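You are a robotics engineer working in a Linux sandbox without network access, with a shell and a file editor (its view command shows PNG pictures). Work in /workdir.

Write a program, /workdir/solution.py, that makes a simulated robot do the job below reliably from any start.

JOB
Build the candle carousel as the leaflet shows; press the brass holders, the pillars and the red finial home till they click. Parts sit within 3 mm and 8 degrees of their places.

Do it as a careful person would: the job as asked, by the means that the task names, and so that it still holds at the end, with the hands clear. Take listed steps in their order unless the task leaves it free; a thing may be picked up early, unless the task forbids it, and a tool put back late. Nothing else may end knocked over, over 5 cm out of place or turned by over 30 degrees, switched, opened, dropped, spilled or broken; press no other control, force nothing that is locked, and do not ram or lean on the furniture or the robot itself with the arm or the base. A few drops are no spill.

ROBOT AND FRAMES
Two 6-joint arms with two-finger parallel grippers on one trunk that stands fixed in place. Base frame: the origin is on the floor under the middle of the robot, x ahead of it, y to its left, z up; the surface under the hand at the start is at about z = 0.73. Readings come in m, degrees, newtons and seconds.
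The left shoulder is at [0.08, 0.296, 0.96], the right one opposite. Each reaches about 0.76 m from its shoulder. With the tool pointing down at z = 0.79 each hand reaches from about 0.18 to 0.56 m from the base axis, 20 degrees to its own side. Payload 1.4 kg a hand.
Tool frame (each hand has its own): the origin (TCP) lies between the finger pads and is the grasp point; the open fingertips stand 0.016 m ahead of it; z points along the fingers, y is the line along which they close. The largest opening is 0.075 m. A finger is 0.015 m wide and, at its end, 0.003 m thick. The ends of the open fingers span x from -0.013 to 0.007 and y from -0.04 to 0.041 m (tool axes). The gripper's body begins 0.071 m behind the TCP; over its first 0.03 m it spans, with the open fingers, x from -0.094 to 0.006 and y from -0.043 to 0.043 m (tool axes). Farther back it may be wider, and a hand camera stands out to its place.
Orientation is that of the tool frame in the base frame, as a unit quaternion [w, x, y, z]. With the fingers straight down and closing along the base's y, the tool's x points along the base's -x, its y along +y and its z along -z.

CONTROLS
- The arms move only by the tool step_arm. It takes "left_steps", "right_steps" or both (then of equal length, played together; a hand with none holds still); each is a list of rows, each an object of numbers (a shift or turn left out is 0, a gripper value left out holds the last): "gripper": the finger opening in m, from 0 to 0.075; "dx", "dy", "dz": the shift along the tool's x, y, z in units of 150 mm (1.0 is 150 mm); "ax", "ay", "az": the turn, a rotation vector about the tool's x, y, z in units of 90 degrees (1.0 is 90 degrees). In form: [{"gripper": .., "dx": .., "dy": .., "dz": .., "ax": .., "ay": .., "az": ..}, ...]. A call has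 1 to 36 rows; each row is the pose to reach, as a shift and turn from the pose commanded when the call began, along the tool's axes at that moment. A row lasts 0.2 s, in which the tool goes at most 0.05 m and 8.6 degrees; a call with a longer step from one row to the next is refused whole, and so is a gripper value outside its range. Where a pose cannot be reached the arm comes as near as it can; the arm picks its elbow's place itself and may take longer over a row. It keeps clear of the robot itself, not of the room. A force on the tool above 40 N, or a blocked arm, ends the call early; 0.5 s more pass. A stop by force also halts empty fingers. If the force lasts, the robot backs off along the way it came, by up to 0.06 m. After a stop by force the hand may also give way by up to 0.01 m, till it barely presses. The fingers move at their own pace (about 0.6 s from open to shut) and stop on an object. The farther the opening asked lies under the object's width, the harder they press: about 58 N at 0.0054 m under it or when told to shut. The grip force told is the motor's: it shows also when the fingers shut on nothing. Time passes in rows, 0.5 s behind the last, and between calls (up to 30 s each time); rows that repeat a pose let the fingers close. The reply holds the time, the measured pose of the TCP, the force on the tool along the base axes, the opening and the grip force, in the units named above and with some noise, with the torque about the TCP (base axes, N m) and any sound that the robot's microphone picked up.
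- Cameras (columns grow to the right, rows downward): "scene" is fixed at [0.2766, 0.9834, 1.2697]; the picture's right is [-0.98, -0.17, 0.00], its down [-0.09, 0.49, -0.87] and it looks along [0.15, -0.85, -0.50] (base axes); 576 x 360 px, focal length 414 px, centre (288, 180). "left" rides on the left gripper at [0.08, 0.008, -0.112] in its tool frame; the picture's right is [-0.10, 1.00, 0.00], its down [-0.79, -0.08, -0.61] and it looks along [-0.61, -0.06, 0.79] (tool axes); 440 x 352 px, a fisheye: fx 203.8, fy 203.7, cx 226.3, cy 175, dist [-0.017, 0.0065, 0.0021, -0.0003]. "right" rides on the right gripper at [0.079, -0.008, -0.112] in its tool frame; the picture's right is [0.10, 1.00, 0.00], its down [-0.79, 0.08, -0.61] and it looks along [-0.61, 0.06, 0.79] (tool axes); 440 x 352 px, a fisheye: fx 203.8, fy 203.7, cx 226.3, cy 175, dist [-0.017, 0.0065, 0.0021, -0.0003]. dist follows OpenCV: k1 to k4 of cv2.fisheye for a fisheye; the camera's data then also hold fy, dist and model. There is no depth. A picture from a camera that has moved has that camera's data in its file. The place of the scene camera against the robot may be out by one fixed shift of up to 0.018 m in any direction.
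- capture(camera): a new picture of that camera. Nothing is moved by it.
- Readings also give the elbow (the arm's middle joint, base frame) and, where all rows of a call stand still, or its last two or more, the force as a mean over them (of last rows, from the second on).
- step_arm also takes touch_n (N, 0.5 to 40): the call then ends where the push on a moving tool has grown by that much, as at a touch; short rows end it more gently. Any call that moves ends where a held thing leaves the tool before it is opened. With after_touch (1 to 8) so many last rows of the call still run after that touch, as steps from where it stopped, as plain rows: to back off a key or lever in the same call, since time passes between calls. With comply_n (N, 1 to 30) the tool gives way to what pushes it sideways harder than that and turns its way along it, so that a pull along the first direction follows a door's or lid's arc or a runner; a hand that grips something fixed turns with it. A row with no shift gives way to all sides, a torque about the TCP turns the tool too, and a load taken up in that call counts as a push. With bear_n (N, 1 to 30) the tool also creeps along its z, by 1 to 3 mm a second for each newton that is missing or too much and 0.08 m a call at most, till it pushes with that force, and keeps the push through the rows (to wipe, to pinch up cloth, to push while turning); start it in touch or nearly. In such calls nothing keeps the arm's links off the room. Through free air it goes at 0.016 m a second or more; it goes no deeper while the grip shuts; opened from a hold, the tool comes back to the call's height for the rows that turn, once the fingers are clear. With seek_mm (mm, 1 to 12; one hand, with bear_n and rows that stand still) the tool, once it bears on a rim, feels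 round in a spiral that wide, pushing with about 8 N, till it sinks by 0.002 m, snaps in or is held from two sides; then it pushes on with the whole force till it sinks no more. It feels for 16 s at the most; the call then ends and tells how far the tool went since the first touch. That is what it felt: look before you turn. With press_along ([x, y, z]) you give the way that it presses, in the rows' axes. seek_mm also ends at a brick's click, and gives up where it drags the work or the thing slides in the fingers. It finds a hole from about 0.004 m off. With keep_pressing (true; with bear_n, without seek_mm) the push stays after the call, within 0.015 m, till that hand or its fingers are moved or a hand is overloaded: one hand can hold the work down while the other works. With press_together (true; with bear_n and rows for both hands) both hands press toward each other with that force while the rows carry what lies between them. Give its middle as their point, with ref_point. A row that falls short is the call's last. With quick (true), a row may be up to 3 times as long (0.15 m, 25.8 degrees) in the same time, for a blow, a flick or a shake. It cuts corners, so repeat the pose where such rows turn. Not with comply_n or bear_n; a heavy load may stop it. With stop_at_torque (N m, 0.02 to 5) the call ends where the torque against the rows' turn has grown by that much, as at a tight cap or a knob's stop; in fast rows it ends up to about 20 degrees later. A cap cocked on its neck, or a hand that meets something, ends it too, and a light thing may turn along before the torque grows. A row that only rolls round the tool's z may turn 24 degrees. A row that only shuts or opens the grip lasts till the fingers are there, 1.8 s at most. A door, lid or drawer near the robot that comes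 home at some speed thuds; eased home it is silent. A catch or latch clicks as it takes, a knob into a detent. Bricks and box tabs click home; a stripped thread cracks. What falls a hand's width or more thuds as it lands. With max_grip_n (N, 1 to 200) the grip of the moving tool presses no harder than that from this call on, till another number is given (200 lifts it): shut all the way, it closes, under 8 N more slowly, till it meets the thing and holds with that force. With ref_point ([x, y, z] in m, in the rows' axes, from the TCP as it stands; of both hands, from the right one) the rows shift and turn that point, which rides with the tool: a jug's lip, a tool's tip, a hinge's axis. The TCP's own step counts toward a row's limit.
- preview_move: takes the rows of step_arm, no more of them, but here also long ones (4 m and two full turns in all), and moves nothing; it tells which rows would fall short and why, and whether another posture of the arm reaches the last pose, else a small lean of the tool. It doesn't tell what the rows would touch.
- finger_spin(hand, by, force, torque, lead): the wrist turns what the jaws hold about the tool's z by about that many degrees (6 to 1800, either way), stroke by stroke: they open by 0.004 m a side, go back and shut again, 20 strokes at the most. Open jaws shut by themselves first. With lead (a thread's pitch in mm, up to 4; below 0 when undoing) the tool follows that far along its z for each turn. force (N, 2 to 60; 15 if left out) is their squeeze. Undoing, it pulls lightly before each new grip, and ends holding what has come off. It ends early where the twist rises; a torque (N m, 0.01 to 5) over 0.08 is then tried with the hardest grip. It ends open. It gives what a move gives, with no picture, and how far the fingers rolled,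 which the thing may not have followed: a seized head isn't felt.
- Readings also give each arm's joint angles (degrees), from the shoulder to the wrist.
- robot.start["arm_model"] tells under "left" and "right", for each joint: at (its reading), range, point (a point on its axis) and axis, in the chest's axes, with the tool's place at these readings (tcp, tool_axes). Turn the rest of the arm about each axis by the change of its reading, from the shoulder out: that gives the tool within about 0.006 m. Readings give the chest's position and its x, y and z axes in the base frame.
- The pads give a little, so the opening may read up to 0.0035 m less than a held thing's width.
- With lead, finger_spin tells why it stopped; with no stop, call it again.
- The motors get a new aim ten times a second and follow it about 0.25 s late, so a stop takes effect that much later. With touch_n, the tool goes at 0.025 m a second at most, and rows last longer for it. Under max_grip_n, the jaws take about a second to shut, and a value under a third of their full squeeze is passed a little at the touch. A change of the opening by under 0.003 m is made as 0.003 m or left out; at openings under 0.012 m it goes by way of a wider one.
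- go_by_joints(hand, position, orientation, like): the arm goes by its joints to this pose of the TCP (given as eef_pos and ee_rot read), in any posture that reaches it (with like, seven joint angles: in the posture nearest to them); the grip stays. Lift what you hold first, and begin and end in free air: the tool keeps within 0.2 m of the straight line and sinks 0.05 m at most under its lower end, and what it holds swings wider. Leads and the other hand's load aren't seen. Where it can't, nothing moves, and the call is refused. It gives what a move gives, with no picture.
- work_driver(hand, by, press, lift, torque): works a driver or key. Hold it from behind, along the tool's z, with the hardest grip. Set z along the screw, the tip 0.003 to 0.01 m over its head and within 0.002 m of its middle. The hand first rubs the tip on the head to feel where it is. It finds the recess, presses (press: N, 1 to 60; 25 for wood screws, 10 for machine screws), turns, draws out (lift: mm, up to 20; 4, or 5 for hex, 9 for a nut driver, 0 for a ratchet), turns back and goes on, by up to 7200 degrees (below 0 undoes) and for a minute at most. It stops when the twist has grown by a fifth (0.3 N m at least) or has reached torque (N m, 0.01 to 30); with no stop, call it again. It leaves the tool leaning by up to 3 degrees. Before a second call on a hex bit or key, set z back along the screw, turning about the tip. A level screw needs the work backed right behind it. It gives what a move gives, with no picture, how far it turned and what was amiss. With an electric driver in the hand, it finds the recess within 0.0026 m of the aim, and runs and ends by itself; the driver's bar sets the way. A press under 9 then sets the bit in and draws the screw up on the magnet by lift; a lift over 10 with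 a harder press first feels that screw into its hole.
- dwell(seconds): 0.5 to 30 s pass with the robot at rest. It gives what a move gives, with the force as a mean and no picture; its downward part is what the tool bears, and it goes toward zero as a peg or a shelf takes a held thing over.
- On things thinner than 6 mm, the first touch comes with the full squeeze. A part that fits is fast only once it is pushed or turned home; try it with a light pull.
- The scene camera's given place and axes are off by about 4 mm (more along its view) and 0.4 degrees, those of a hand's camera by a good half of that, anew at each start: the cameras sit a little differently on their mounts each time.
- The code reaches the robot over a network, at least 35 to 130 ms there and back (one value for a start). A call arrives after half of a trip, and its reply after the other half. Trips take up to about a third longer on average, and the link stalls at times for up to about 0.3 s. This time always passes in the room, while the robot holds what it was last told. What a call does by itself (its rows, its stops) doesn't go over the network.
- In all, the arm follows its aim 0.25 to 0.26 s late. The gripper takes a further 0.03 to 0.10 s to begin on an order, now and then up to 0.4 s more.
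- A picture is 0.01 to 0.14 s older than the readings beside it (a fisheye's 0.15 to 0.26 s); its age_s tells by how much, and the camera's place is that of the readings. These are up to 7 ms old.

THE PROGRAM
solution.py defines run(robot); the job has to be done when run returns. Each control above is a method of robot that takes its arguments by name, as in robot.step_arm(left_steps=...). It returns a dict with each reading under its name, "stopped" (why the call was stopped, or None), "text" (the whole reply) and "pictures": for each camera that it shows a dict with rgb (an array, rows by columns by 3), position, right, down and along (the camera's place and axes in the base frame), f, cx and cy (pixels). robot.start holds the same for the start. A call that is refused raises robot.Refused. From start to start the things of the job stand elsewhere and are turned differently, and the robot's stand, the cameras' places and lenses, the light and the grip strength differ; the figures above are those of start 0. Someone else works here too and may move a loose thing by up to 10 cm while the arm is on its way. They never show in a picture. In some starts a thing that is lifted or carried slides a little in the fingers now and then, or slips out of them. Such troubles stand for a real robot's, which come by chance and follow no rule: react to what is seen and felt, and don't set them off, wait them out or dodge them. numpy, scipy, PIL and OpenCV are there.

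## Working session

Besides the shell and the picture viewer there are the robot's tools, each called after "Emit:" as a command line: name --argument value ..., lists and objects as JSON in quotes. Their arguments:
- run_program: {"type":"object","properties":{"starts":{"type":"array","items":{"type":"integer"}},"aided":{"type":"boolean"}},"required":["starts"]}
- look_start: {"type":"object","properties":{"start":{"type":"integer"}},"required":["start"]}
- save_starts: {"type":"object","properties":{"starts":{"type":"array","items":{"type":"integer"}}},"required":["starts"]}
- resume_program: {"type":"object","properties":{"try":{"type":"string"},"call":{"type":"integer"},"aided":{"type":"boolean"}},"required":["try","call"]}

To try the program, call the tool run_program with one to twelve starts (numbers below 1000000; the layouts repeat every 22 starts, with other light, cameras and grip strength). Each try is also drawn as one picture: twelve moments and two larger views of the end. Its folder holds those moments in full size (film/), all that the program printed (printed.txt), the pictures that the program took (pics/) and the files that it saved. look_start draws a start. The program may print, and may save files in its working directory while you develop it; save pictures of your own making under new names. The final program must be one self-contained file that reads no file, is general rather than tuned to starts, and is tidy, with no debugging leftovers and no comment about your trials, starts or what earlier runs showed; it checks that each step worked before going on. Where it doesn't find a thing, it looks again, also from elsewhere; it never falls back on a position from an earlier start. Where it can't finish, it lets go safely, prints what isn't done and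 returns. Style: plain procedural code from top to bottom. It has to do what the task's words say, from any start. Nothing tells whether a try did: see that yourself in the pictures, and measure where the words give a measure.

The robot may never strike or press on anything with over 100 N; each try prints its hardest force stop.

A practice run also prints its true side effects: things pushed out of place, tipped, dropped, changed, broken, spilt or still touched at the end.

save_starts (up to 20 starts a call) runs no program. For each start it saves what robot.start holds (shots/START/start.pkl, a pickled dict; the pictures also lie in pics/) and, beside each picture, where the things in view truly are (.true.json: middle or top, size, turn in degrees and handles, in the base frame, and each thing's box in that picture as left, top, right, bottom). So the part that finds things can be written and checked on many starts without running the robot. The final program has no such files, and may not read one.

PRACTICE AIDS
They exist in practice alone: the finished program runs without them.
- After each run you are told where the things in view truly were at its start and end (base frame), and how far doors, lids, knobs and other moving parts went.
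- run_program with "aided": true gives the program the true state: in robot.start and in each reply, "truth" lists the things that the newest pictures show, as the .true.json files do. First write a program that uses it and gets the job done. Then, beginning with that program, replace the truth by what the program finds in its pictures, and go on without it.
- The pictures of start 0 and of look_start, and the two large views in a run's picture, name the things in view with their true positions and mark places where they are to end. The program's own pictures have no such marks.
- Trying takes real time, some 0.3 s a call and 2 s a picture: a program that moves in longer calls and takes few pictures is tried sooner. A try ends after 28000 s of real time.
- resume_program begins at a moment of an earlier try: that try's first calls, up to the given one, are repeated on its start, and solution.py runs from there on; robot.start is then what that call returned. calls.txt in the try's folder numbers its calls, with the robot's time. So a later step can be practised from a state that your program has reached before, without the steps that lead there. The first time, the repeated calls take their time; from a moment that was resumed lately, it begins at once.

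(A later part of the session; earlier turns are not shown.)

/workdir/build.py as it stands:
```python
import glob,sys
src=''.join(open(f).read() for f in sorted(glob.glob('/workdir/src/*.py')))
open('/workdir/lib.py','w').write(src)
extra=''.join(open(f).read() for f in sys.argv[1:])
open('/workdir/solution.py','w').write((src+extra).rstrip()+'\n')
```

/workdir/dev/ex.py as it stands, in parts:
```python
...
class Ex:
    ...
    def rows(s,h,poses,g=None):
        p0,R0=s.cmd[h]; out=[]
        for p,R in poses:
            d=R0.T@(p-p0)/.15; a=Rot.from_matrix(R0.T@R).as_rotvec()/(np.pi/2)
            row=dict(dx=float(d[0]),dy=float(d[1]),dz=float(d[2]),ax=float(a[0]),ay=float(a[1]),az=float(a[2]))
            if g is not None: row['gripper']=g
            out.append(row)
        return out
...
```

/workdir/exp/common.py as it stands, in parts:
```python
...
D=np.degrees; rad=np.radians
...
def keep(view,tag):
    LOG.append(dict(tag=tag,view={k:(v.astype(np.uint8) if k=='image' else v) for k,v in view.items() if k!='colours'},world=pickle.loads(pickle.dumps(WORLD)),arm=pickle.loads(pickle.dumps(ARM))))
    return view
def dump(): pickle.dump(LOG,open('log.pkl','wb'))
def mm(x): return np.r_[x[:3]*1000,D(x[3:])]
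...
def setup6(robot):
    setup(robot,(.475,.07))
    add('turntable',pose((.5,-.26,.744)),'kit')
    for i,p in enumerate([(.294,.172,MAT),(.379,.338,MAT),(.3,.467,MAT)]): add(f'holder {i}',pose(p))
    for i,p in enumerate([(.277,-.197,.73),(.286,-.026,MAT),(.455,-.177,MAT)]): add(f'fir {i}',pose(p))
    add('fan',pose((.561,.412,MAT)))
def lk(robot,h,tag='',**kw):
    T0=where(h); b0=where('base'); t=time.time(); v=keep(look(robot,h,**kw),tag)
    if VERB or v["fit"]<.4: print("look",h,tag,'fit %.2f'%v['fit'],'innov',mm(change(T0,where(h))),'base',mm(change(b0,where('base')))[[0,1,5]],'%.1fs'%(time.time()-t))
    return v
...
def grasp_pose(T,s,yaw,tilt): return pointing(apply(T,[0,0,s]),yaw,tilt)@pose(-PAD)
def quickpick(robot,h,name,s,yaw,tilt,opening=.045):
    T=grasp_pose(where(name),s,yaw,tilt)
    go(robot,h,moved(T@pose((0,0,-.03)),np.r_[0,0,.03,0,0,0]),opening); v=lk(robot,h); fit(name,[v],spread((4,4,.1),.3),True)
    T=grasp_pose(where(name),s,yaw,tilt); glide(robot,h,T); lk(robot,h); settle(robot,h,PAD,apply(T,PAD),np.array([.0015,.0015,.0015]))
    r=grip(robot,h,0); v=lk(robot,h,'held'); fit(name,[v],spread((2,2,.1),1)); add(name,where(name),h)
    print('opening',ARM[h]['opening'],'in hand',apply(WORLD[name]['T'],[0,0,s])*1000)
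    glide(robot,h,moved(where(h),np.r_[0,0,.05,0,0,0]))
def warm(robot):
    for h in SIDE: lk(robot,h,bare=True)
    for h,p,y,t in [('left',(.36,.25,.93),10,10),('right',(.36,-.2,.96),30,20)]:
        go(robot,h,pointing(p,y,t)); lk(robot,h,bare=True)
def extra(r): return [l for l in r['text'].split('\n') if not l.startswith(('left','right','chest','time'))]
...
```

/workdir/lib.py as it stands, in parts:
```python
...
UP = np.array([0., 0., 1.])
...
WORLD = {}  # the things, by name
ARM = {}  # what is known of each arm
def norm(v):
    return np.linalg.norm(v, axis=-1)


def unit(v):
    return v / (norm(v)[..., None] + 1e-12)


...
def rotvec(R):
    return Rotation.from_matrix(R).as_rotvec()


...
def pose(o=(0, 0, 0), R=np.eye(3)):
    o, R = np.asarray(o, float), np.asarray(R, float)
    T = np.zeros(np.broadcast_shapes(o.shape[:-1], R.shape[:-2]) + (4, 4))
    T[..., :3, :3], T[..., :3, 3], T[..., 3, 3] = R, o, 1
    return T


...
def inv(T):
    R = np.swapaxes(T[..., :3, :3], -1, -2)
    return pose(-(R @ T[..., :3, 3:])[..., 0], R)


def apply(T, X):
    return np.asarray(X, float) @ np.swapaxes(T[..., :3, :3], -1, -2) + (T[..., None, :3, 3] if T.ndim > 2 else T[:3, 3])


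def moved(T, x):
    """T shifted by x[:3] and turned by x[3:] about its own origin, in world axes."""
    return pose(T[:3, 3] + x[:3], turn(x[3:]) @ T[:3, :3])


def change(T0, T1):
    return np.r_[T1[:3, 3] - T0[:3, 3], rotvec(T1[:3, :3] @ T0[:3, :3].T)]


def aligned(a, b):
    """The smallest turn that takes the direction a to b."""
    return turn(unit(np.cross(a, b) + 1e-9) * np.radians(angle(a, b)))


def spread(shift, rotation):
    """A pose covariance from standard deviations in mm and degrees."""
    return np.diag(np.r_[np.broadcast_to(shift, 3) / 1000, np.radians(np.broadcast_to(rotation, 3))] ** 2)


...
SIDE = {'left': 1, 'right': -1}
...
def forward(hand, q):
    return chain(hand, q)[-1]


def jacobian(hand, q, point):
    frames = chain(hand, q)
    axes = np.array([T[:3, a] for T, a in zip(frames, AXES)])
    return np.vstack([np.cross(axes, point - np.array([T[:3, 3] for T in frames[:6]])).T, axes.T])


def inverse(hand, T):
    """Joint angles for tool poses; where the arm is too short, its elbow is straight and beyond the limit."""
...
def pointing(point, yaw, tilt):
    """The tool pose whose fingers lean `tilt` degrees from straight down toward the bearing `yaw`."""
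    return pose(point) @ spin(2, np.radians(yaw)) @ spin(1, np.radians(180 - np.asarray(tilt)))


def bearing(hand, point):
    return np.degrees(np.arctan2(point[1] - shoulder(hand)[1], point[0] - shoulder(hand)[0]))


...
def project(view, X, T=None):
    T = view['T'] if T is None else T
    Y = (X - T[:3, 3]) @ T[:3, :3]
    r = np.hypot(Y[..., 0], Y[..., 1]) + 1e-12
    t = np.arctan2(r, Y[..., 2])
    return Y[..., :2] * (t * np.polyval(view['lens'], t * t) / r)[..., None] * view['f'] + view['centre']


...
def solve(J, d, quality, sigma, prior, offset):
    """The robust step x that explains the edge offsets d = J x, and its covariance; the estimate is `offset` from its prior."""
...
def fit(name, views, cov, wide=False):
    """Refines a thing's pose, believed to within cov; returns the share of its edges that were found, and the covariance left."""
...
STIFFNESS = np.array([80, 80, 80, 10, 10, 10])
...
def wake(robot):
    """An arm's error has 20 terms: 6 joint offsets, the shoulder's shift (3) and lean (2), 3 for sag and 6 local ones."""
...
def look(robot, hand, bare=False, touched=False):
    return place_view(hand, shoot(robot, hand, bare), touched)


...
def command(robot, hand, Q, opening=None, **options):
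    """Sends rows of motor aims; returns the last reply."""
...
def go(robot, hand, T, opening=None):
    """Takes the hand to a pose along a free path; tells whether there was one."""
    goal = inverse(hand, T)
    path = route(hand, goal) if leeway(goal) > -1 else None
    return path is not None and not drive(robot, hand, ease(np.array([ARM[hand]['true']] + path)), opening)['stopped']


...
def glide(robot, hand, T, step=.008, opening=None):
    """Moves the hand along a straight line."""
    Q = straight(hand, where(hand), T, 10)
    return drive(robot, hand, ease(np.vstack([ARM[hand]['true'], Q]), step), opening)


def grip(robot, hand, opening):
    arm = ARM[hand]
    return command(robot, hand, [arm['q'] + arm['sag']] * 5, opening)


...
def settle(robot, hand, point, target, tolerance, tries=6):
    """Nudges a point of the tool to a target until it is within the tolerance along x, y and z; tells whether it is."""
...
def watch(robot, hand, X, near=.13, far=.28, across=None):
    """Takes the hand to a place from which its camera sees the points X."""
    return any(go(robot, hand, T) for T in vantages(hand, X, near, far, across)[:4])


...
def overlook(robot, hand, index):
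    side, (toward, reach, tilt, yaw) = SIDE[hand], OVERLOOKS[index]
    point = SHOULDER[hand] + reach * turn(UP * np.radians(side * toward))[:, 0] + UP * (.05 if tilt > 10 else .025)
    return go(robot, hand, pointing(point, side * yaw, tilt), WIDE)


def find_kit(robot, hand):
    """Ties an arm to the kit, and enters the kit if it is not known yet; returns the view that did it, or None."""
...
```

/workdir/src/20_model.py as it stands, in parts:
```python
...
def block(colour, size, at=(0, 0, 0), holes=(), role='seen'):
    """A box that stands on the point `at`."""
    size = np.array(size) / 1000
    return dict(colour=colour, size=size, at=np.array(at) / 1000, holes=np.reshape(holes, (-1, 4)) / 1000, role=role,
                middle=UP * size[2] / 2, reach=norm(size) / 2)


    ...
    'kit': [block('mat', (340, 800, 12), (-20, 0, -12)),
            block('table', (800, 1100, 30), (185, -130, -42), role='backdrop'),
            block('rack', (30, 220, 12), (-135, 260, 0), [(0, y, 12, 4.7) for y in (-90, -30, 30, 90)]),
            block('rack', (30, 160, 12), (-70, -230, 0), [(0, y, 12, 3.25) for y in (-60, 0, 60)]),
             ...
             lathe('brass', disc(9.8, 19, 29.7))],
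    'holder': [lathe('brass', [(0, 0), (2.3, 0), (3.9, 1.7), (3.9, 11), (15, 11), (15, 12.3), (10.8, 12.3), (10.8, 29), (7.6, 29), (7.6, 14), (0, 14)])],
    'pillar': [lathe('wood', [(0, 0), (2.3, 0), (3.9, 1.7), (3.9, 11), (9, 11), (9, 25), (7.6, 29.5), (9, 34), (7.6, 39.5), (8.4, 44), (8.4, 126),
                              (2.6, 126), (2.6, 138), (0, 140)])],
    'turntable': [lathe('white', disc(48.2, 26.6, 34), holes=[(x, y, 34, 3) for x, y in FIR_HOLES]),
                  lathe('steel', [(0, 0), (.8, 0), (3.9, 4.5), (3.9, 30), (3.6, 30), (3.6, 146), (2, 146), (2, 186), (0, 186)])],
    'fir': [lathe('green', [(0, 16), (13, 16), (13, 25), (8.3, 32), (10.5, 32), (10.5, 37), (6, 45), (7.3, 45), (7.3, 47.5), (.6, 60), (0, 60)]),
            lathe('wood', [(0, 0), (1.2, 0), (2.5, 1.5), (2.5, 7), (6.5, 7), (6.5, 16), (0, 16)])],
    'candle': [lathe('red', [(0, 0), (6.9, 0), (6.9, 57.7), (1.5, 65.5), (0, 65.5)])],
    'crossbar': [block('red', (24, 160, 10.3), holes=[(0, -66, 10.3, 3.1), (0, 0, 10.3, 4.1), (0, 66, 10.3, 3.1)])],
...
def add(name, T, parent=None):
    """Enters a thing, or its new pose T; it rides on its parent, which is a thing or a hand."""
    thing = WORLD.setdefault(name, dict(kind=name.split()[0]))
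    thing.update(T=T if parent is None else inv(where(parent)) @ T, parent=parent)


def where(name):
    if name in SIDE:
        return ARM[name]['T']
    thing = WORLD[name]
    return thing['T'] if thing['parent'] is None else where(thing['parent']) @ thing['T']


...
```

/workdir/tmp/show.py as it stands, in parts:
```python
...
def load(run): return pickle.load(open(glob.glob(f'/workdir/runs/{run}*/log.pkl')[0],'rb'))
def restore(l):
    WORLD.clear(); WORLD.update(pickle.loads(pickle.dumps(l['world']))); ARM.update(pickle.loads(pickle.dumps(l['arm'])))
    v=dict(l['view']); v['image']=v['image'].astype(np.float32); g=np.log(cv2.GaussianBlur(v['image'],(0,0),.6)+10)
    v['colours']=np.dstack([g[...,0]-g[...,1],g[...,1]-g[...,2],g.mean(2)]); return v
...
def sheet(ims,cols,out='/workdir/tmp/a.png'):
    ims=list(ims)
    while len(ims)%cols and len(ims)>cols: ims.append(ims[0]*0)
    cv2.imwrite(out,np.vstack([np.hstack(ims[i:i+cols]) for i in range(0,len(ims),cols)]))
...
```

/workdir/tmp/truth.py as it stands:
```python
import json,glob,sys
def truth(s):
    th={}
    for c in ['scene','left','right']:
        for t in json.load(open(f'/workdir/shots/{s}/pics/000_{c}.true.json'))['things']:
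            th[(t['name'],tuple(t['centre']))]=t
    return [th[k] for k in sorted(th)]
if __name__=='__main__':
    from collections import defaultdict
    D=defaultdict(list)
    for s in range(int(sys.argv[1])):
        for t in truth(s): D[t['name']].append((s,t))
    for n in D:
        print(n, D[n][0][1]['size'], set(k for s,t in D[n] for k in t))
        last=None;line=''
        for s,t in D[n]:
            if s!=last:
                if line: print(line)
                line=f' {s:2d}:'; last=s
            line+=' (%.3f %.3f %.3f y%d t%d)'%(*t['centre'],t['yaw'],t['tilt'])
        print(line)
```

View /workdir/tmp/a.png

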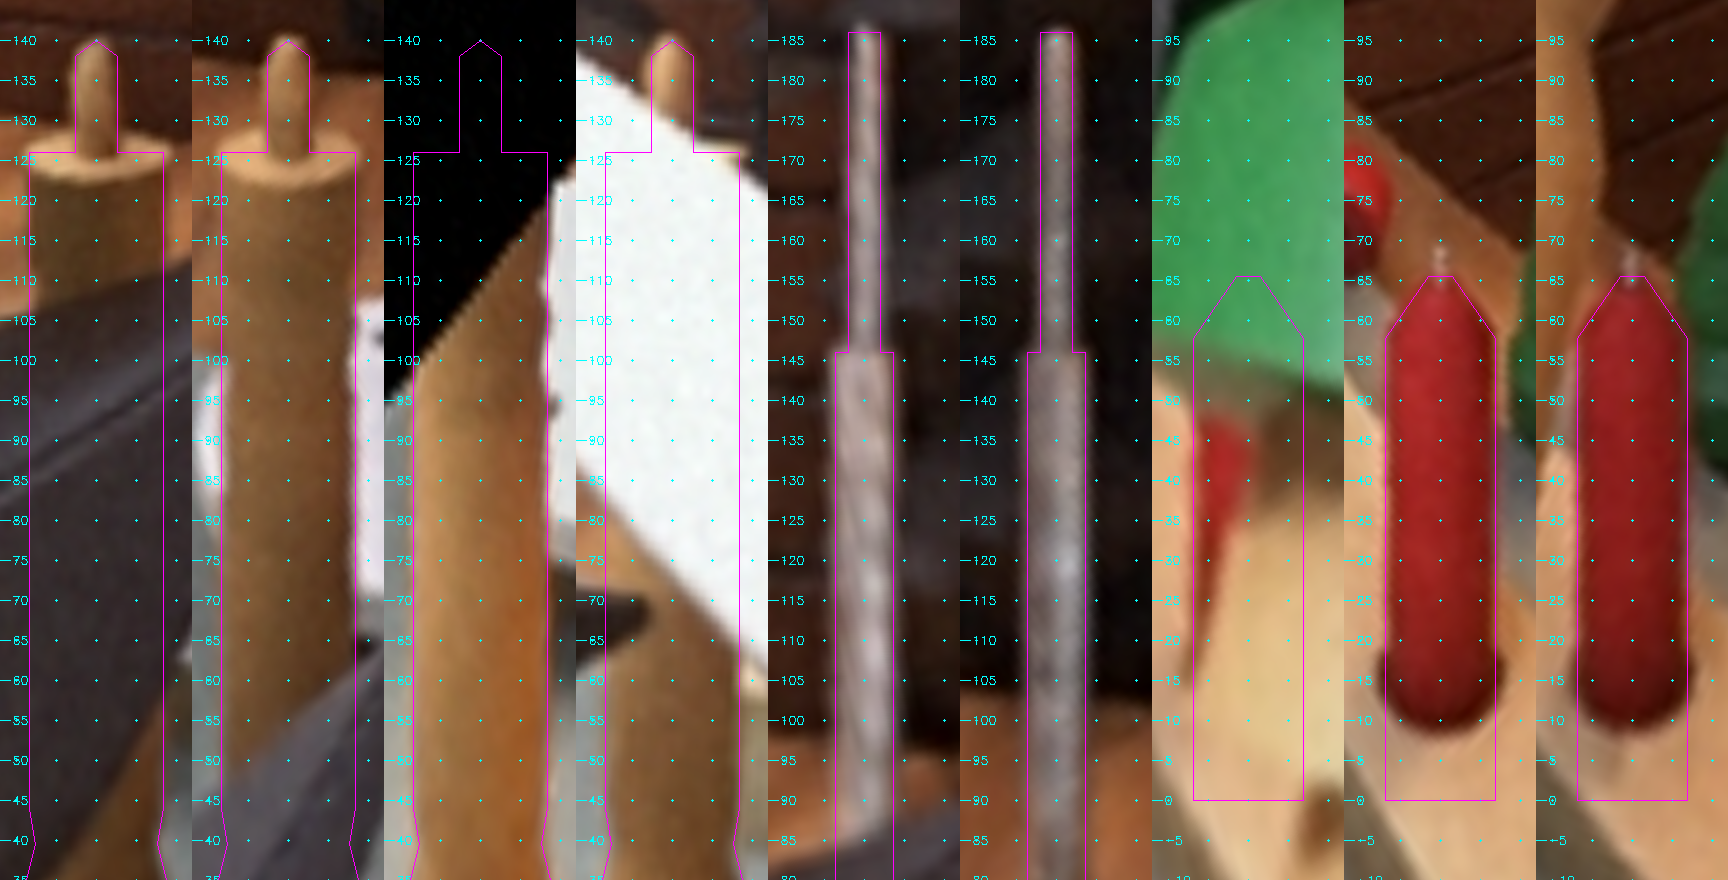

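```bash
cd /workdir && python - <<'EOF'
p='src/20_model.py'; s=open(p).read()
s=s.replace("""(8.4, 44), (8.4, 126),
                              (2.6, 126), (2.6, 138), (0, 140)])],""","""(8.5, 44), (8.5, 94),
                              (7.6, 99), (9, 104), (7.6, 109), (9, 113), (9, 126), (2.5, 126), (2.5, 136), (1, 140), (0, 140)])],""")
s=s.replace("(3.9, 30), (3.6, 30), (3.6, 146), (2, 146), (2, 186), (0, 186)","(3.9, 30), (3.5, 30), (3.5, 146), (2, 146), (2, 184.5), (1, 186), (0, 186)")
s=s.replace("(6.9, 0), (6.9, 57.7), (1.5, 65.5), (0, 65.5)","(7, 0), (7, 57.7), (1.8, 65), (0, 65)")
open(p,'w').write(s)
EOF
cat > exp/e7.py <<'EOF'
FLEX=np.array([900,600,900,300,300,300.])
def run(robot):
    setup6(robot); warm(robot); h='left'; arm=ARM[h]
    for name,hole,tilt in (('holder 1',(.061,.061),28),('holder 0',(-.061,.061),5)):
        go(robot,'right',pointing((.3,-.2,.96),30,20))
        quickpick(robot,h,name,.024,bearing(h,where(name)[:3,3]),tilt)
        seat=lambda:where('base')@pose(hole+(.020,))
        R0=grasp_pose(seat(),.026+.02,bearing(h,seat()[:3,3]),tilt); go(robot,h,R0)
        X=apply(seat(),[(x,y,z) for x,y in[(.01,0),(-.01,0),(0,.01),(0,-.01)] for z in(.002,.012,.03)]); watch(robot,'right',X,across=unit(X[0]-(where(h)@arm['mount'])[:3,3]))
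        def state(tag,r=None): print(tag,'tip',mm(change(seat(),where(name)))[:3],'tilt',D(where(name)[:2,2]),'F',arm['force'],*([r['stopped'],extra(r)] if r else []))
        def measure(tag,touched=False,show=True):
            vs=[lk(robot,h,tag,touched=touched),lk(robot,'right',tag,touched=touched)]; f,c=fit(name,vs,spread(1,2))
            if show: state(tag+' %.2f'%f)
        measure('hover',show=False)
        def aim(off):
            tip=WORLD[name]['T'][:3,3]
            T=pose(apply(seat(),np.r_[off,3]/1000),aligned(where(name)[:3,2],UP)@where(name)[:3,:3])@inv(WORLD[name]['T'])
            glide(robot,h,T); measure('low',show=False); tip=WORLD[name]['T'][:3,3]
            J=jacobian(h,arm['true'],where(name)[:3,3])[:3,1]
            for _ in range(2):
                z=np.clip(where(name)[2,3]-seat()[2,3],.001,.005)
                settle(robot,h,tip,apply(seat(),np.r_[off,0]/1000)+J*z/J[2],np.array([.0004,.0004,.002]),3)
            z=where(name)[2,3]-seat()[2,3]; print(off,'lands at',((where(name)[:3,3]-J*z/J[2]-seat()[:3,3])*1000)[:2],'from %.1f'%(z*1000),'tilt',D(where(name)[:2,2])); return z
        def wiggle(z,F0,F1,deep,n=16):
            J=jacobian(h,arm['true'],where(name)[:3,3])[:3]; q=arm['q']+arm['sag']; rows=[]
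            land=np.zeros(6); land[1]=-z/J[2,1]; lead=np.array([0,1,0,0,0,0])*arm['lag']
            if z>0: rows=[q+lead+land*f for f in np.linspace(0,1,5)]
            sink=np.zeros(6); sink[[1,3,4]]=np.linalg.solve(J[:,[1,3,4]],-UP)
            for i,f in enumerate(np.linspace(0,1,n)):
                F=F0+(F1-F0)*f; A=arm['lag']*1.6+.2*min(F,10)*norm(J.T)/STIFFNESS
                rows.append(q+land+lead+sink*deep*f+J.T@(-UP*F)*(1/STIFFNESS+1/FLEX)+A*np.array([0,0,0,np.cos(i*np.pi/2),np.sin(i*np.pi/2),0])*(i<n-1))
            return command(robot,h,rows)
        def relax():
            q=arm['q']+arm['sag']; q[1]-=arm['lag'][1]*.5
            return command(robot,h,np.linspace(inverse(h,arm['aim']),q,4)[1:])
        def up(): glide(robot,h,moved(where(h),np.r_[0,0,.022,0,0,0])); measure('up',True,False)
        for off in [(0,2.2),(0,-2.2),(2.2,0),(-2.2,0),(1,1),(-1,-1),(0,0)]:
            z=aim(off); r=wiggle(z,1,4,.003); state('  wiggled',r)
            if off!=(0,0): up()
        measure('in',True)
        for F0,F1,deep in ((2,8,.003),(6,14,.002),(10,20,.002),(10,28,.002)):
            r=wiggle(0,F0,F1,deep,9); state('press %d'%F1,r); r=relax(); state('  relaxed',r); measure('  seen',True)
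            if 'click' in r['text']: break
        grip(robot,h,.04); add(name,where(name),'base'); glide(robot,h,moved(where(h),np.r_[0,0,.04,0,0,0])); measure('free',True)
    dump()
EOF
python build.py exp/common.py exp/e7.py && python tmp/fake.py 2>&1 | tail -3
```

```text
    w = T[..., :3, 3] - T[..., :3, :3] @ TCP - shoulder(hand)
        ~^^^^^^^^^^^^
IndexError: too many indices for array: array is 1-dimensional, but 2 were indexed
```

Emit:
run_program --starts '[6]'

```text
start 6: the program crashed; ended at 185 s after 126 calls; force stops 0; side effects: carousel cup2 is still touched; picture: runs/018_start6/film.png
truly, at the start (base frame, m): carousel base middle [0.475, 0.07, 0.757], turned -90.0 degrees; small candle middle [0.33, -0.1, 0.774], turned -90.0 degrees; small candle middle [0.33, -0.16, 0.774], turned -90.0 degrees; small candle middle [0.33, -0.22, 0.774], turned -90.0 degrees; small candle middle [0.33, -0.28, 0.774], turned -90.0 degrees; white turntable middle [0.5, -0.26, 0.837], turned -90.0 degrees; wooden fir middle [0.277, -0.197, 0.76], turned 24.0 degrees; wooden fir middle [0.286, -0.026, 0.772], turned -75.0 degrees; wooden fir middle [0.455, -0.177, 0.772], turned -54.0 degrees; red crossbar middle [0.593, -0.17, 0.759], turned -90.0 degrees; fan wheel middle [0.561, 0.412, 0.757], turned 18.0 degrees; turned pillar middle [0.5, -0.095, 0.815], turned -90.0 degrees; turned pillar middle [0.5, -0.16, 0.815], turned -90.0 degrees; brass candle holder middle [0.294, 0.172, 0.756], turned 8.0 degrees; brass candle holder middle [0.3, 0.467, 0.756], turned -169.0 degrees; brass candle holder middle [0.379, 0.338, 0.756], turned -78.0 degrees
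truly, at the end (base frame, m): carousel base middle [0.454, 0.08, 0.757], turned -76.0 degrees; small candle middle [0.33, -0.1, 0.774], turned -90.0 degrees; small candle middle [0.33, -0.16, 0.774], turned -90.0 degrees; white turntable middle [0.5, -0.26, 0.837], turned -90.0 degrees; wooden fir middle [0.286, -0.026, 0.772], turned -75.0 degrees; wooden fir middle [0.455, -0.177, 0.772], turned -54.0 degrees; red crossbar middle [0.593, -0.17, 0.759], turned -90.0 degrees; fan wheel middle [0.561, 0.412, 0.757], turned 18.0 degrees; turned pillar middle [0.5, -0.095, 0.815], turned -90.0 degrees; turned pillar middle [0.5, -0.16, 0.815], turned -90.0 degrees; brass candle holder middle [0.294, 0.172, 0.756], turned 8.0 degrees; brass candle holder middle [0.3, 0.467, 0.756], turned -169.0 degrees; brass candle holder middle [0.497, 0.155, 0.773], turned -95.0 degrees; brass candle holder middle [0.292, 0.054, 0.756], turned -65.0 degrees; carousel board middle [0.455, 0.07, 0.75], turned -90.0 degrees; carousel leaflet middle [0.765, 0.025, 0.863], turned -97.0 degrees
opening 0.0209 in hand [-2.48 -0.24  8.83]
(0, 2.2) lands at [-0.4   2.27] from 5.1 tilt [-0.98 -0.11]
  wiggled tip [-1.68  1.78 -2.83] tilt [-0.06 -0.2 ] F [-2.8 -0.7  6.8] None []
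look right low fit 0.40 innov [ 0.71  1.57  0.88  0.07 -0.14  0.05] base [-0.01 -0.01  0.  ] 1.2s
(0, -2.2) lands at [-0.77 -1.62] from 1.3 tilt [-1.04  1.13]
  wiggled tip [-3.01 -0.8  -3.48] tilt [-0.3   0.87] F [-4.   1.6  8.5] None []
(2.2, 0) lands at [2.12 0.1 ] from 5.1 tilt [-1.1  -0.27]
  wiggled tip [ 0.15  0.79 -3.46] tilt [-0.04 -0.63] F [-2.5  1.6  6.1] None []
look right up fit 0.39 innov [ 1.54 -0.73 -2.12 -0.34  1.06  0.36] base [-5.02  1.64  0.34] 1.5s
look right low fit 0.30 innov [1.3  1.82 0.49 0.16 0.02 0.08] base [-0.02 -0.01 -0.  ] 1.3s
(-2.2, 0) lands at [-3.23  0.3 ] from 1.3 tilt [ 1.18 -0.17]
  wiggled tip [-6.34  1.29 -3.17] tilt [ 2.06 -0.46] F [-2.2  0.5  8.3] None []
(1, 1) lands at [-0.08  1.6 ] from 7.0 tilt [-0.37  0.64]
  wiggled tip [-1.68  2.   -3.32] tilt [0.84 0.25] F [-1.2  0.9  6. ] None []
(-1, -1) lands at [-1.46 -0.87] from 6.9 tilt [-1.7   0.84]
  wiggled tip [-2.58  0.27 -3.25] tilt [-0.55  0.27] F [-0.1  1.3  5.1] None []
(0, 0) lands at [-0.24  0.24] from 5.1 tilt [-1.63  0.05]
  wiggled tip [-1.4   0.89 -3.3 ] tilt [-0.65 -0.35] F [-1.9  0.8  6.4] None []
in 0.63 tip [-0.35  1.25 -2.44] tilt [-1.11 -0.13] F [-2.1  0.7  7.3]
press 8 tip [-1.09  1.81 -4.76] tilt [-0.92 -0.28] F [-1.   0.1 12. ] None []
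Traceback (most recent call last):
  File "solution.py", line 1071, in run
    r=wiggle(0,F0,F1,deep,9); state('press %d'%F1,r); r=relax(); state('  relaxed',r); measure('  seen',True)
                                                        ~~~~~^^
  File "solution.py", line 1064, in relax
    return command(robot,h,np.linspace(inverse(h,arm['aim']),q,4)[1:])
                                       ~~~~~~~^^^^^^^^^^^^^^
  File "solution.py", line 120, in inverse
    w = T[..., :3, 3] - T[..., :3, :3] @ TCP - shoulder(hand)
        ~^^^^^^^^^^^^
IndexError: too many indices for array: array is 1-dimensional, but 2 were indexed
```

```bash
cd /workdir && sed -i "s/np.linspace(inverse(h,arm\['aim'\]),q,4)/np.linspace(arm['aim'],q,4)/; s/for off in \[.*\]:/for off in [(0,0)]:/" exp/e7.py && python build.py exp/common.py exp/e7.py && python tmp/fake.py 2>&1 | tail -3
```

```text
look left free fit 0.11 innov [0. 0. 0. 0. 0. 0.] base [0. 0. 0.] 0.1s
look right free fit 0.09 innov [0. 0. 0. 0. 0. 0.] base [ 0.34 -0.19 -0.11] 0.1s
free 0.00 tip [ -64.93   25.68 -179.97] tilt [ 6.93 -3.29] F [0.5 1.  0.1]
```

Emit:
run_program --starts '[6]'

```text
start 6: the program ran to its end; ended at 177 s after 119 calls; force stops 0; side effects: none; picture: runs/019_start6/film.png
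truly, at the start (base frame, m): carousel base middle [0.475, 0.07, 0.757], turned -90.0 degrees; small candle middle [0.33, -0.1, 0.774], turned -90.0 degrees; small candle middle [0.33, -0.16, 0.774], turned -90.0 degrees; small candle middle [0.33, -0.22, 0.774], turned -90.0 degrees; small candle middle [0.33, -0.28, 0.774], turned -90.0 degrees; white turntable middle [0.5, -0.26, 0.837], turned -90.0 degrees; wooden fir middle [0.277, -0.197, 0.76], turned 24.0 degrees; wooden fir middle [0.286, -0.026, 0.772], turned -75.0 degrees; wooden fir middle [0.455, -0.177, 0.772], turned -54.0 degrees; red crossbar middle [0.593, -0.17, 0.759], turned -90.0 degrees; fan wheel middle [0.561, 0.412, 0.757], turned 18.0 degrees; turned pillar middle [0.5, -0.095, 0.815], turned -90.0 degrees; turned pillar middle [0.5, -0.16, 0.815], turned -90.0 degrees; brass candle holder middle [0.294, 0.172, 0.756], turned 8.0 degrees; brass candle holder middle [0.3, 0.467, 0.756], turned -169.0 degrees; brass candle holder middle [0.379, 0.338, 0.756], turned -78.0 degrees
truly, at the end (base frame, m): carousel base middle [0.475, 0.07, 0.757], turned -90.0 degrees; small candle middle [0.33, -0.1, 0.774], turned -90.0 degrees; small candle middle [0.33, -0.16, 0.774], turned -90.0 degrees; small candle middle [0.33, -0.22, 0.774], turned -90.0 degrees; small candle middle [0.33, -0.28, 0.774], turned -90.0 degrees; white turntable middle [0.5, -0.26, 0.837], turned -90.0 degrees; wooden fir middle [0.277, -0.197, 0.76], turned 24.0 degrees; wooden fir middle [0.286, -0.026, 0.772], turned -75.0 degrees; wooden fir middle [0.455, -0.177, 0.772], turned -54.0 degrees; red crossbar middle [0.593, -0.17, 0.759], turned -90.0 degrees; fan wheel middle [0.561, 0.412, 0.757], turned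 18.0 degrees; turned pillar middle [0.5, -0.095, 0.815], turned -90.0 degrees; turned pillar middle [0.5, -0.16, 0.815], turned -90.0 degrees; brass candle holder middle [0.414, 0.131, 0.768], turned 11.0 degrees; brass candle holder middle [0.3, 0.467, 0.756], turned -169.0 degrees; brass candle holder middle [0.439, 0.36, 0.755], turned -84.0 degrees
0.28 -0.08] from 5.9 tilt [-0.37  0.25]
  wiggled tip [ -9.79   3.08 -12.54] tilt [ 2.58 -0.73] F [-0.5 -0.2  6.6] None []
in 0.02 tip [ -9.06   2.92 -11.8 ] tilt [ 2.48 -0.46] F [-0.6  0.5  5.5]
press 8 tip [ -9.86   3.53 -13.07] tilt [ 2.68 -0.61] F [-2.8  0.7 12.8] None []
  relaxed tip [ -8.     2.54 -10.32] tilt [ 2.28 -0.4 ] F [-0.8  0.8  3.2] None []
  seen 0.01 tip [ -8.62   2.81 -11.66] tilt [ 2.59 -0.12] F [ 0.6 -0.9  0.7]
press 14 tip [-11.78   3.9  -16.02] tilt [ 3.3  -0.36] F [-0.5  0.  17.3] None []
  relaxed tip [ -8.91   2.85 -12.02] tilt [ 2.66 -0.13] F [-1.7 -0.3  4. ] None []
  seen 0.01 tip [ -8.88   2.91 -11.54] tilt [ 2.54 -0.2 ] F [-0.2  0.2  0.3]
press 20 tip [-15.82   4.89 -20.  ] tilt [ 4.11 -0.62] F [-3.6  0.9 26.1] None []
  relaxed tip [ -9.43   2.63 -11.74] tilt [ 2.76 -0.15] F [-0.2  0.1  4.5] None []
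  seen 0.01 tip [ -9.16   3.02 -11.47] tilt [ 2.77 -0.02] F [1.8 0.3 1.7]
press 28 tip [-19.47   6.43 -24.82] tilt [ 5.   -0.75] F [-1.5  0.9 32.1] None []
  relaxed tip [ -9.24   3.18 -12.16] tilt [2.13 0.17] F [ 2.2 -0.4  6. ] None []
  seen 0.02 tip [ -8.8    2.84 -11.36] tilt [2.11 0.41] F [ 2. -1.  6.]
free 0.02 tip [ -9.45  -0.87 -10.23] tilt [2.36 1.86] F [-0.2  0.5 -1.2]
opening 0.0202 in hand [-3.05 -0.47  6.34]
(0, 0) lands at [0.39 0.06] from 2.5 tilt [-0.56 -0.25]
  wiggled tip [ 0.29 -0.03 -3.05] tilt [-0.05 -0.45] F [-0.2  0.1  5.8] None []
in 0.59 tip [ 0.8  -0.81 -2.7 ] tilt [ 0.14 -0.56] F [-0.6  0.7  5.5]
press 8 tip [ 0.44 -0.64 -4.91] tilt [ 0.29 -0.64] F [-0.8  0.4 10.3] None []
  relaxed tip [ 1.44 -1.12 -3.11] tilt [ 0.08 -0.54] F [-0.5 -0.5 -0.6] None []
  seen 0.50 tip [ 0.82 -0.57 -4.31] tilt [-0.32 -0.94] F [-1.3  0.2 -1.5]
press 14 tip [ -0.24   0.22 -11.75] tilt [ 0.13 -1.23] F [ 0.6 -0.3 16.3] None ['heard: snap']
  relaxed tip [ 0.97 -0.5  -9.65] tilt [-0.08 -1.04] F [-2.6 -1.3  0.8] None []
  seen 0.57 tip [ 0.96  0.28 -9.56] tilt [-0.18 -1.46] F [-2.2  1.2 -1.1]
press 20 tip [ -0.49   1.42 -12.46] tilt [ 0.21 -1.78] F [-1.3 -0.2 25.1] None []
  relaxed tip [ 1.09  0.65 -9.42] tilt [-0.16 -1.6 ] F [ 0.1 -0.7  2.4] None []
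  seen 0.63 tip [ 0.83  0.38 -9.41] tilt [-0.02 -2.27] F [ 1.2 -1.   0.7]
press 28 tip [ -3.88   3.82 -17.93] tilt [ 1.24 -3.21] F [-2.6  1.1 30.4] None []
  relaxed tip [ 0.97  1.2  -9.98] tilt [ 0.2  -2.64] F [-0.9 -0.7  5.4] None []
  seen 0.60 tip [ 0.6   0.74 -9.46] tilt [ 0.45 -3.27] F [-0.2 -1.2  2.1]
free 0.65 tip [ 0.85  0.49 -9.63] tilt [-0.28 -2.27] F [ 0.9 -0.3 -2.3]
```

```bash
cd /workdir
head -5 runs/019_start6/printed.txt | cut -c1-200; python tmp/show.py 019 4 60 3 4:holder_1 5:holder_1 6:holder_1 7:holder_1 -1:holder_0 -2:holder_0 -3:holder_0 -4:holder_0
```

```text
opening 0.0 in hand [-1.12  0.69  7.75]
(0, 0) lands at [-0.28 -0.08] from 5.9 tilt [-0.37  0.25]
  wiggled tip [ -9.79   3.08 -12.54] tilt [ 2.58 -0.73] F [-0.5 -0.2  6.6] None []
in 0.02 tip [ -9.06   2.92 -11.8 ] tilt [ 2.48 -0.46] F [-0.6  0.5  5.5]
press 8 tip [ -9.86   3.53 -13.07] tilt [ 2.68 -0.61] F [-2.8  0.7 12.8] None []
```

View /workdir/tmp/a.png

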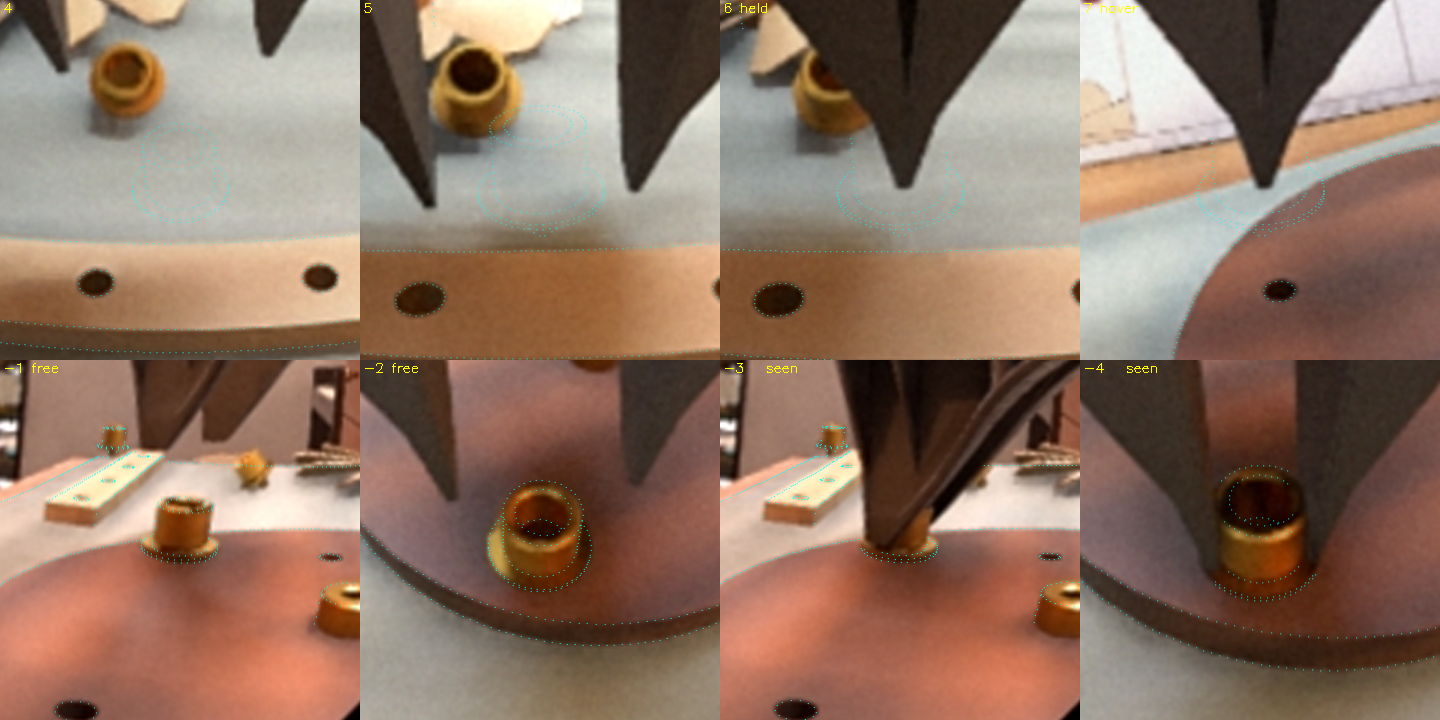

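```bash
cd /workdir && cat > tmp/lay.py <<'EOF'
import sys; sys.path.insert(0,'/workdir/tmp')
from truth import truth
for s in range(22):
    T=truth(s); b=[t for t in T if t['name']=='carousel base'][0]['centre']
    f=lambda n:' '.join('(%d,%d,%d%s)'%((t['centre'][0]-b[0])*1000,(t['centre'][1]-b[1])*1000,t['centre'][2]*1000-742,' t%d'%t['tilt'] if t['tilt'] else '') for t in T if n in t['name'])
    print(s,b[:2],'H',f('holder'),'F',f('fir'),'T',f('turnt'),'W',f('fan'))
EOF
python tmp/lay.py
```

```text
0 [0.475, 0.17] H (-201,339,1 t42) (-188,76,14) (-184,129,14) F (-176,-398,30) (-176,-135,30) (-20,-192,30) T (43,-449,70 t42) W (44,312,15)
1 [0.525, 0.07] H (-179,195,14) (-121,398,14) (-54,287,14) F (-153,-409,18) (-148,-88,30) (-11,-265,11 t101) T (50,-452,70 t42) W (72,314,15)
2 [0.525, 0.07] H (-217,243,2 t105) (-162,-75,14) (-146,119,14) F (-199,-263,18) (-28,-187,30) (-25,-143,30) T (25,-330,95) W (39,251,15)
3 [0.575, 0.12] H (-182,144,14) (-170,92,14) (-93,429,2 t105) F (-184,-234,30) (-146,28,30) (-101,-162,30) T (25,-329,95) W (35,270,15)
4 [0.425, 0.17] H (-201,212,1 t42) (-176,373,14) (-84,435,2 t107) F (-182,-52,30) (-96,-279,30) (-77,-110,12 t101) T (49,-458,70 t29) W (46,254,15)
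5 [0.575, 0.02] H (-179,283,14) (-168,211,14) (-106,236,13 t42) F (-188,-313,30) (-151,-57,30) (-19,-213,13 t90) T (25,-330,95) W (29,324,15)
6 [0.475, 0.07] H (-181,101,14) (-175,397,14) (-95,268,14) F (-197,-267,18) (-189,-96,30) (-19,-247,30) T (25,-330,95) W (86,341,15)
7 [0.425, 0.07] H (-219,386,2 t106) (-160,119,14) (-96,255,14) F (-180,-66,30) (-142,-2,30) (-107,-293,30) T (95,-455,70 t29) W (48,350,15)
8 [0.575, 0.07] H (-163,334,13 t42) (-54,163,14) (-2,195,14) F (-168,-108,30) (-104,-317,30) (-98,-156,30) T (25,-330,95) W (23,327,15)
9 [0.475, 0.17] H (-217,15,2 t104) (-186,186,14) (-103,340,14) F (-181,-299,30) (-136,-86,30) (-62,-367,30) T (95,-399,93) W (35,270,15)
10 [0.525, 0.02] H (-186,81,14) (-172,207,13 t42) (-99,325,13 t42) F (-184,-365,30) (-179,21,30) (-8,-258,11 t101) T (25,-330,95) W (62,350,15)
11 [0.425, 0.17] H (-184,348,14) (-159,411,1 t42) (-98,353,14) F (-184,-64,30) (-145,99,30) (-42,-229,30) T (84,-408,81) W (35,270,15)
12 [0.525, 0.17] H (-202,332,1 t42) (-107,234,13 t42) (-72,397,14) F (-141,-51,30) (-67,-320,30) (15,-279,30) T (29,-455,70 t42) W (35,270,15)
13 [0.525, 0.07] H (-218,308,2 t104) (-186,64,14) (-170,188,14) F (-182,-142,30) (-98,-275,30) (-35,-141,30) T (25,-330,95) W (44,350,15)
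14 [0.525, 0.02] H (-219,166,2 t104) (-162,117,14) (-92,364,14) F (-145,5,30) (-108,-160,30) (-79,-329,30) T (28,-454,70 t42) W (39,315,15)
15 [0.525, 0.12] H (-202,179,1 t42) (-184,399,14) (-165,114,14) F (-178,-136,30) (-25,-231,30) (-12,-188,30) T (39,-408,81) W (30,312,15)
16 [0.475, 0.17] H (-202,201,1 t42) (-137,391,14) (-67,424,2 t105) F (-189,-349,30) (-182,-236,30) (-43,-229,30) T (25,-330,95) W (35,270,15)
17 [0.525, 0.12] H (-173,399,14) (-163,331,13 t42) (-160,70,14) F (-150,-395,30) (-85,-387,30) (-23,-198,30) T (79,-461,70 t29) W (48,345,15)
18 [0.525, 0.12] H (-224,165,2 t110) (-172,331,14) (-84,227,14) F (-161,-117,30) (-143,-60,30) (-26,-224,30) T (31,-425,70 t42) W (35,270,15)
19 [0.575, 0.02] H (-221,170,2 t107) (-214,325,2 t104) (-165,273,13 t42) F (-185,-83,30) (-161,-8,30) (-97,-198,30) T (93,-405,81) W (35,269,15)
20 [0.525, 0.07] H (-186,291,14) (-165,129,14) (-76,413,1 t42) F (-200,-135,18) (-151,9,30) (-103,-138,30) T (25,-330,95) W (35,270,15)
21 [0.475, 0.07] H (-106,260,13 t42) (-103,337,13 t42) (-53,431,2 t104) F (-185,-89,30) (-176,-396,30) (-152,-37,30) T (63,-448,70 t42) W (35,270,15)
```

```bash
cd /workdir && cat > tmp/plan.py <<'EOF'
import sys; sys.path.insert(0,'/workdir/tmp')
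from show import *
def plan(v,z=0,k=.7):
    x,y=np.meshgrid(np.arange(600,-450,-1/k),np.arange(750,-850,-1/k),indexing='ij')
    X=apply(where('kit'),np.dstack([x,y,0*x+z]).reshape(-1,3)/1000).reshape(x.shape+(3,))
    im=cv2.remap(v['image'],project(v,X).astype(np.float32),None,cv2.INTER_LINEAR).astype(np.uint8)[...,::-1].copy()
    for a in range(-400,601,100):
        for b in range(-800,751,100): cv2.circle(im,(int((750-b)*k),int((600-a)*k)),2 if a and b else 3,(255,255,0) if a and b else (0,0,255),-1)
    return im
if __name__=='__main__':
    L=load(sys.argv[1]); sheet([plan(restore(L[int(i)]),-12,.55) for i in sys.argv[2:]],2)
    for i in sys.argv[2:]: v=restore(L[int(i)]); print(apply(inv(where('kit')),v['T'][:3,3]))
EOF
python build.py; python tmp/plan.py 014_start2 2 7 4 9
```

```text
[-0.18855095  0.23098583  0.3412231 ]
[-0.1885084  -0.38835405  0.34586083]
[-0.33351712  0.4019449   0.34488677]
[-0.32938254 -0.5373743   0.35676604]
```

View /workdir/tmp/a.png

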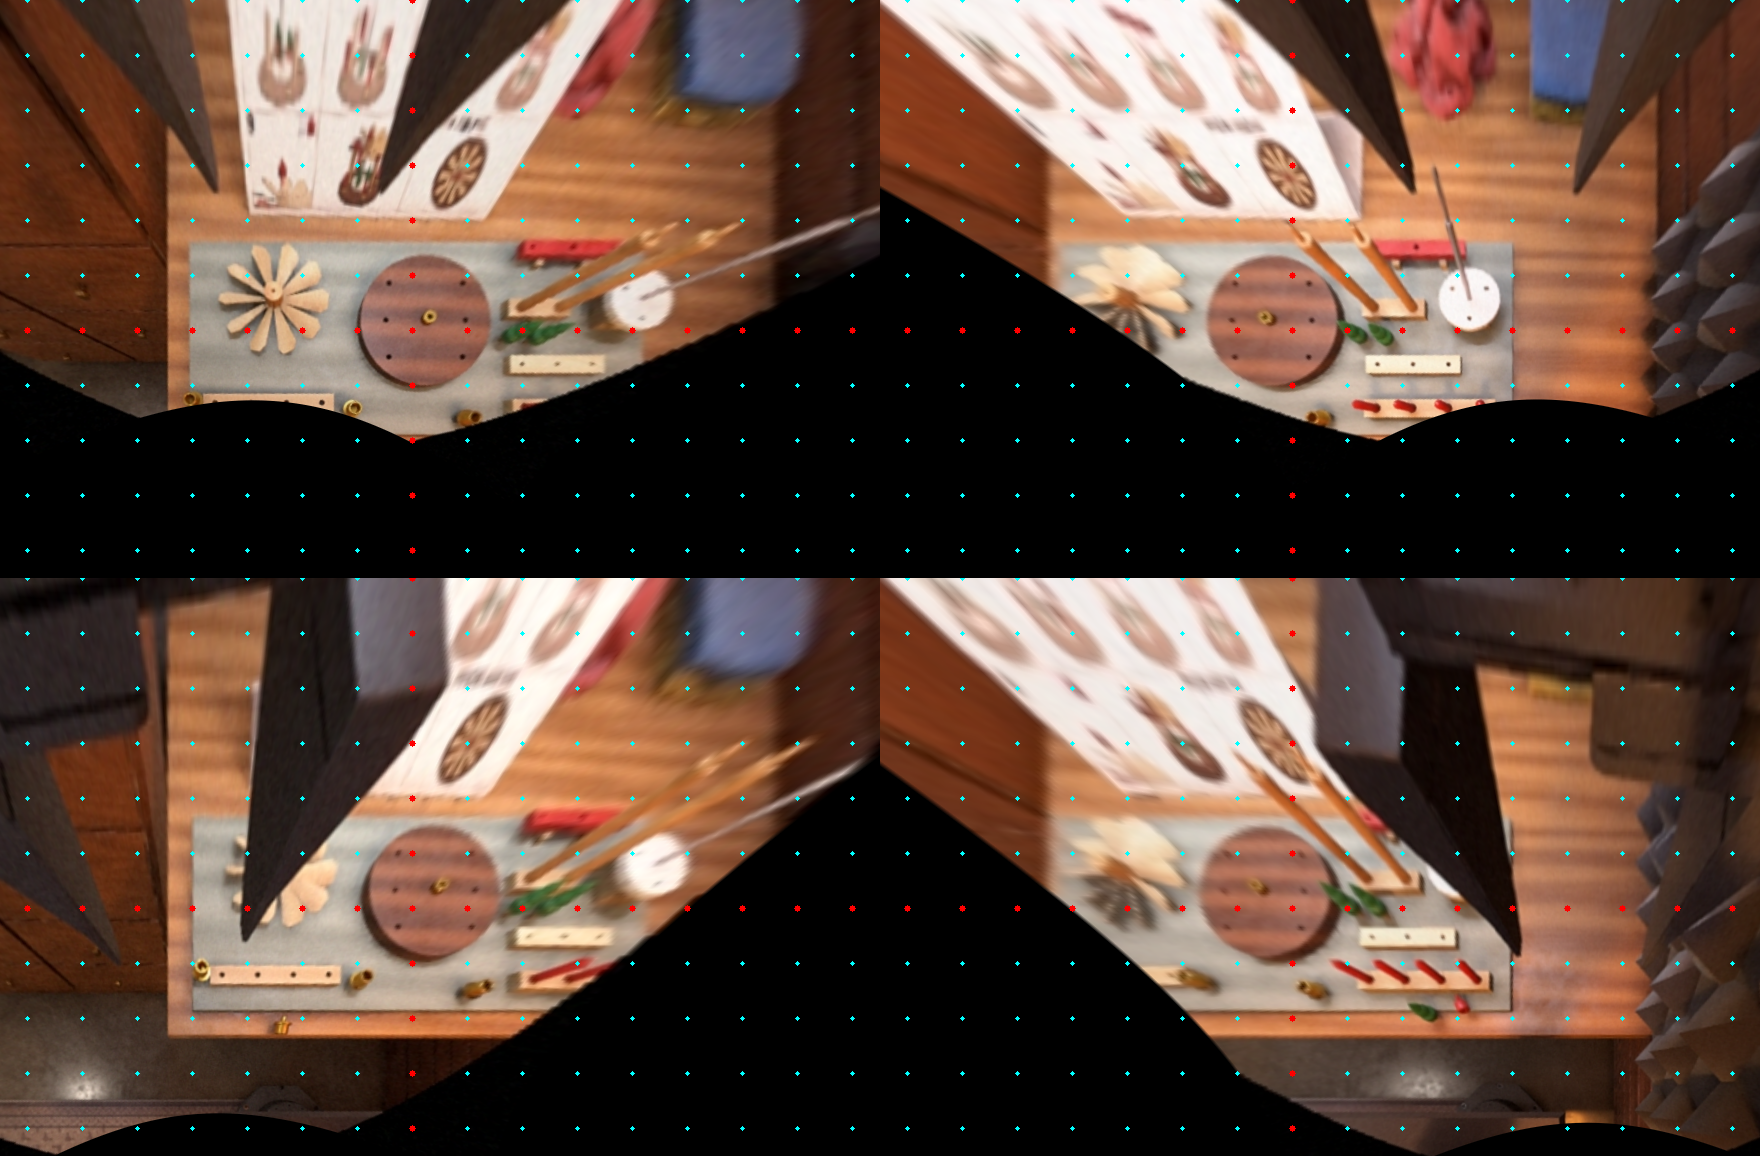

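```bash
cd /workdir && python - <<'EOF'
p='src/20_model.py'; s=open(p).read()
s=s.replace("""            block('table', (800, 1100, 30), (185, -130, -42), role='backdrop'),
""","""            block('table', (800, 1100, 30), (165, -105, -42), role='backdrop'),
            block('room', (400, 1100, 70), (375, -105, -12), role='solid'),
            block('room', (400, 1100, 330), (405, -105, -12), role='solid'),
            block('room', (1600, 200, 1000), (-200, -685, -100), role='solid'),
""")
s=s.replace("(3.9, 1.7), (3.9, 11), (15, 11), (15, 12.3), (10.8, 12.3)","(3.9, 1.7), (3.9, 9), (15, 9), (15, 12), (10.8, 12)")
open(p,'w').write(s)
EOF
cat > exp/e4.py <<'EOF'
def probe(robot,h):
    arm=ARM[h]; out=[]
    def rows(Ts):
        st=inv(forward(h,arm['aim']))@pose(arm['error'][6:9])@Ts; v=np.hstack([st[:,:3,3]/.15,rotvec(st[:,:3,:3])/(np.pi/2)])
        return [dict(zip(('dx','dy','dz','ax','ay','az'),r)) for r in v.tolist()]
    for y in (.45,.3,.15,0):
        for z,tilt in ((.76,0),(.8,0),(.86,0),(.92,0),(.98,0),(.76,30),(.76,-20)):
            xs=np.arange(.4,.1,-.01); r=robot.preview_move(left_steps=rows(np.array([pointing((x,y,z),0,tilt) for x in xs])))
            out.append((y,z,tilt,r['text']))
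    pickle.dump(out,open('probe.pkl','wb'))
def run(robot):
    wake(robot); fits=[]
    for h in SIDE:
        v=find_kit(robot,h); keep(v,h); fits.append(v['fit'])
        if h=='left' and abs(where('kit')[0,3]-.425)<.025: probe(robot,h)
        for i in range(1,5):
            ok=overlook(robot,h,i); T0=where(h); v=keep(look(robot,h,bare=True),h); fits.append(v['fit'] if ok else -1)
    print(np.array(fits),where('kit')[:2,3]); dump()
EOF
python build.py exp/common.py exp/e4.py
```

```text
(no output)
```

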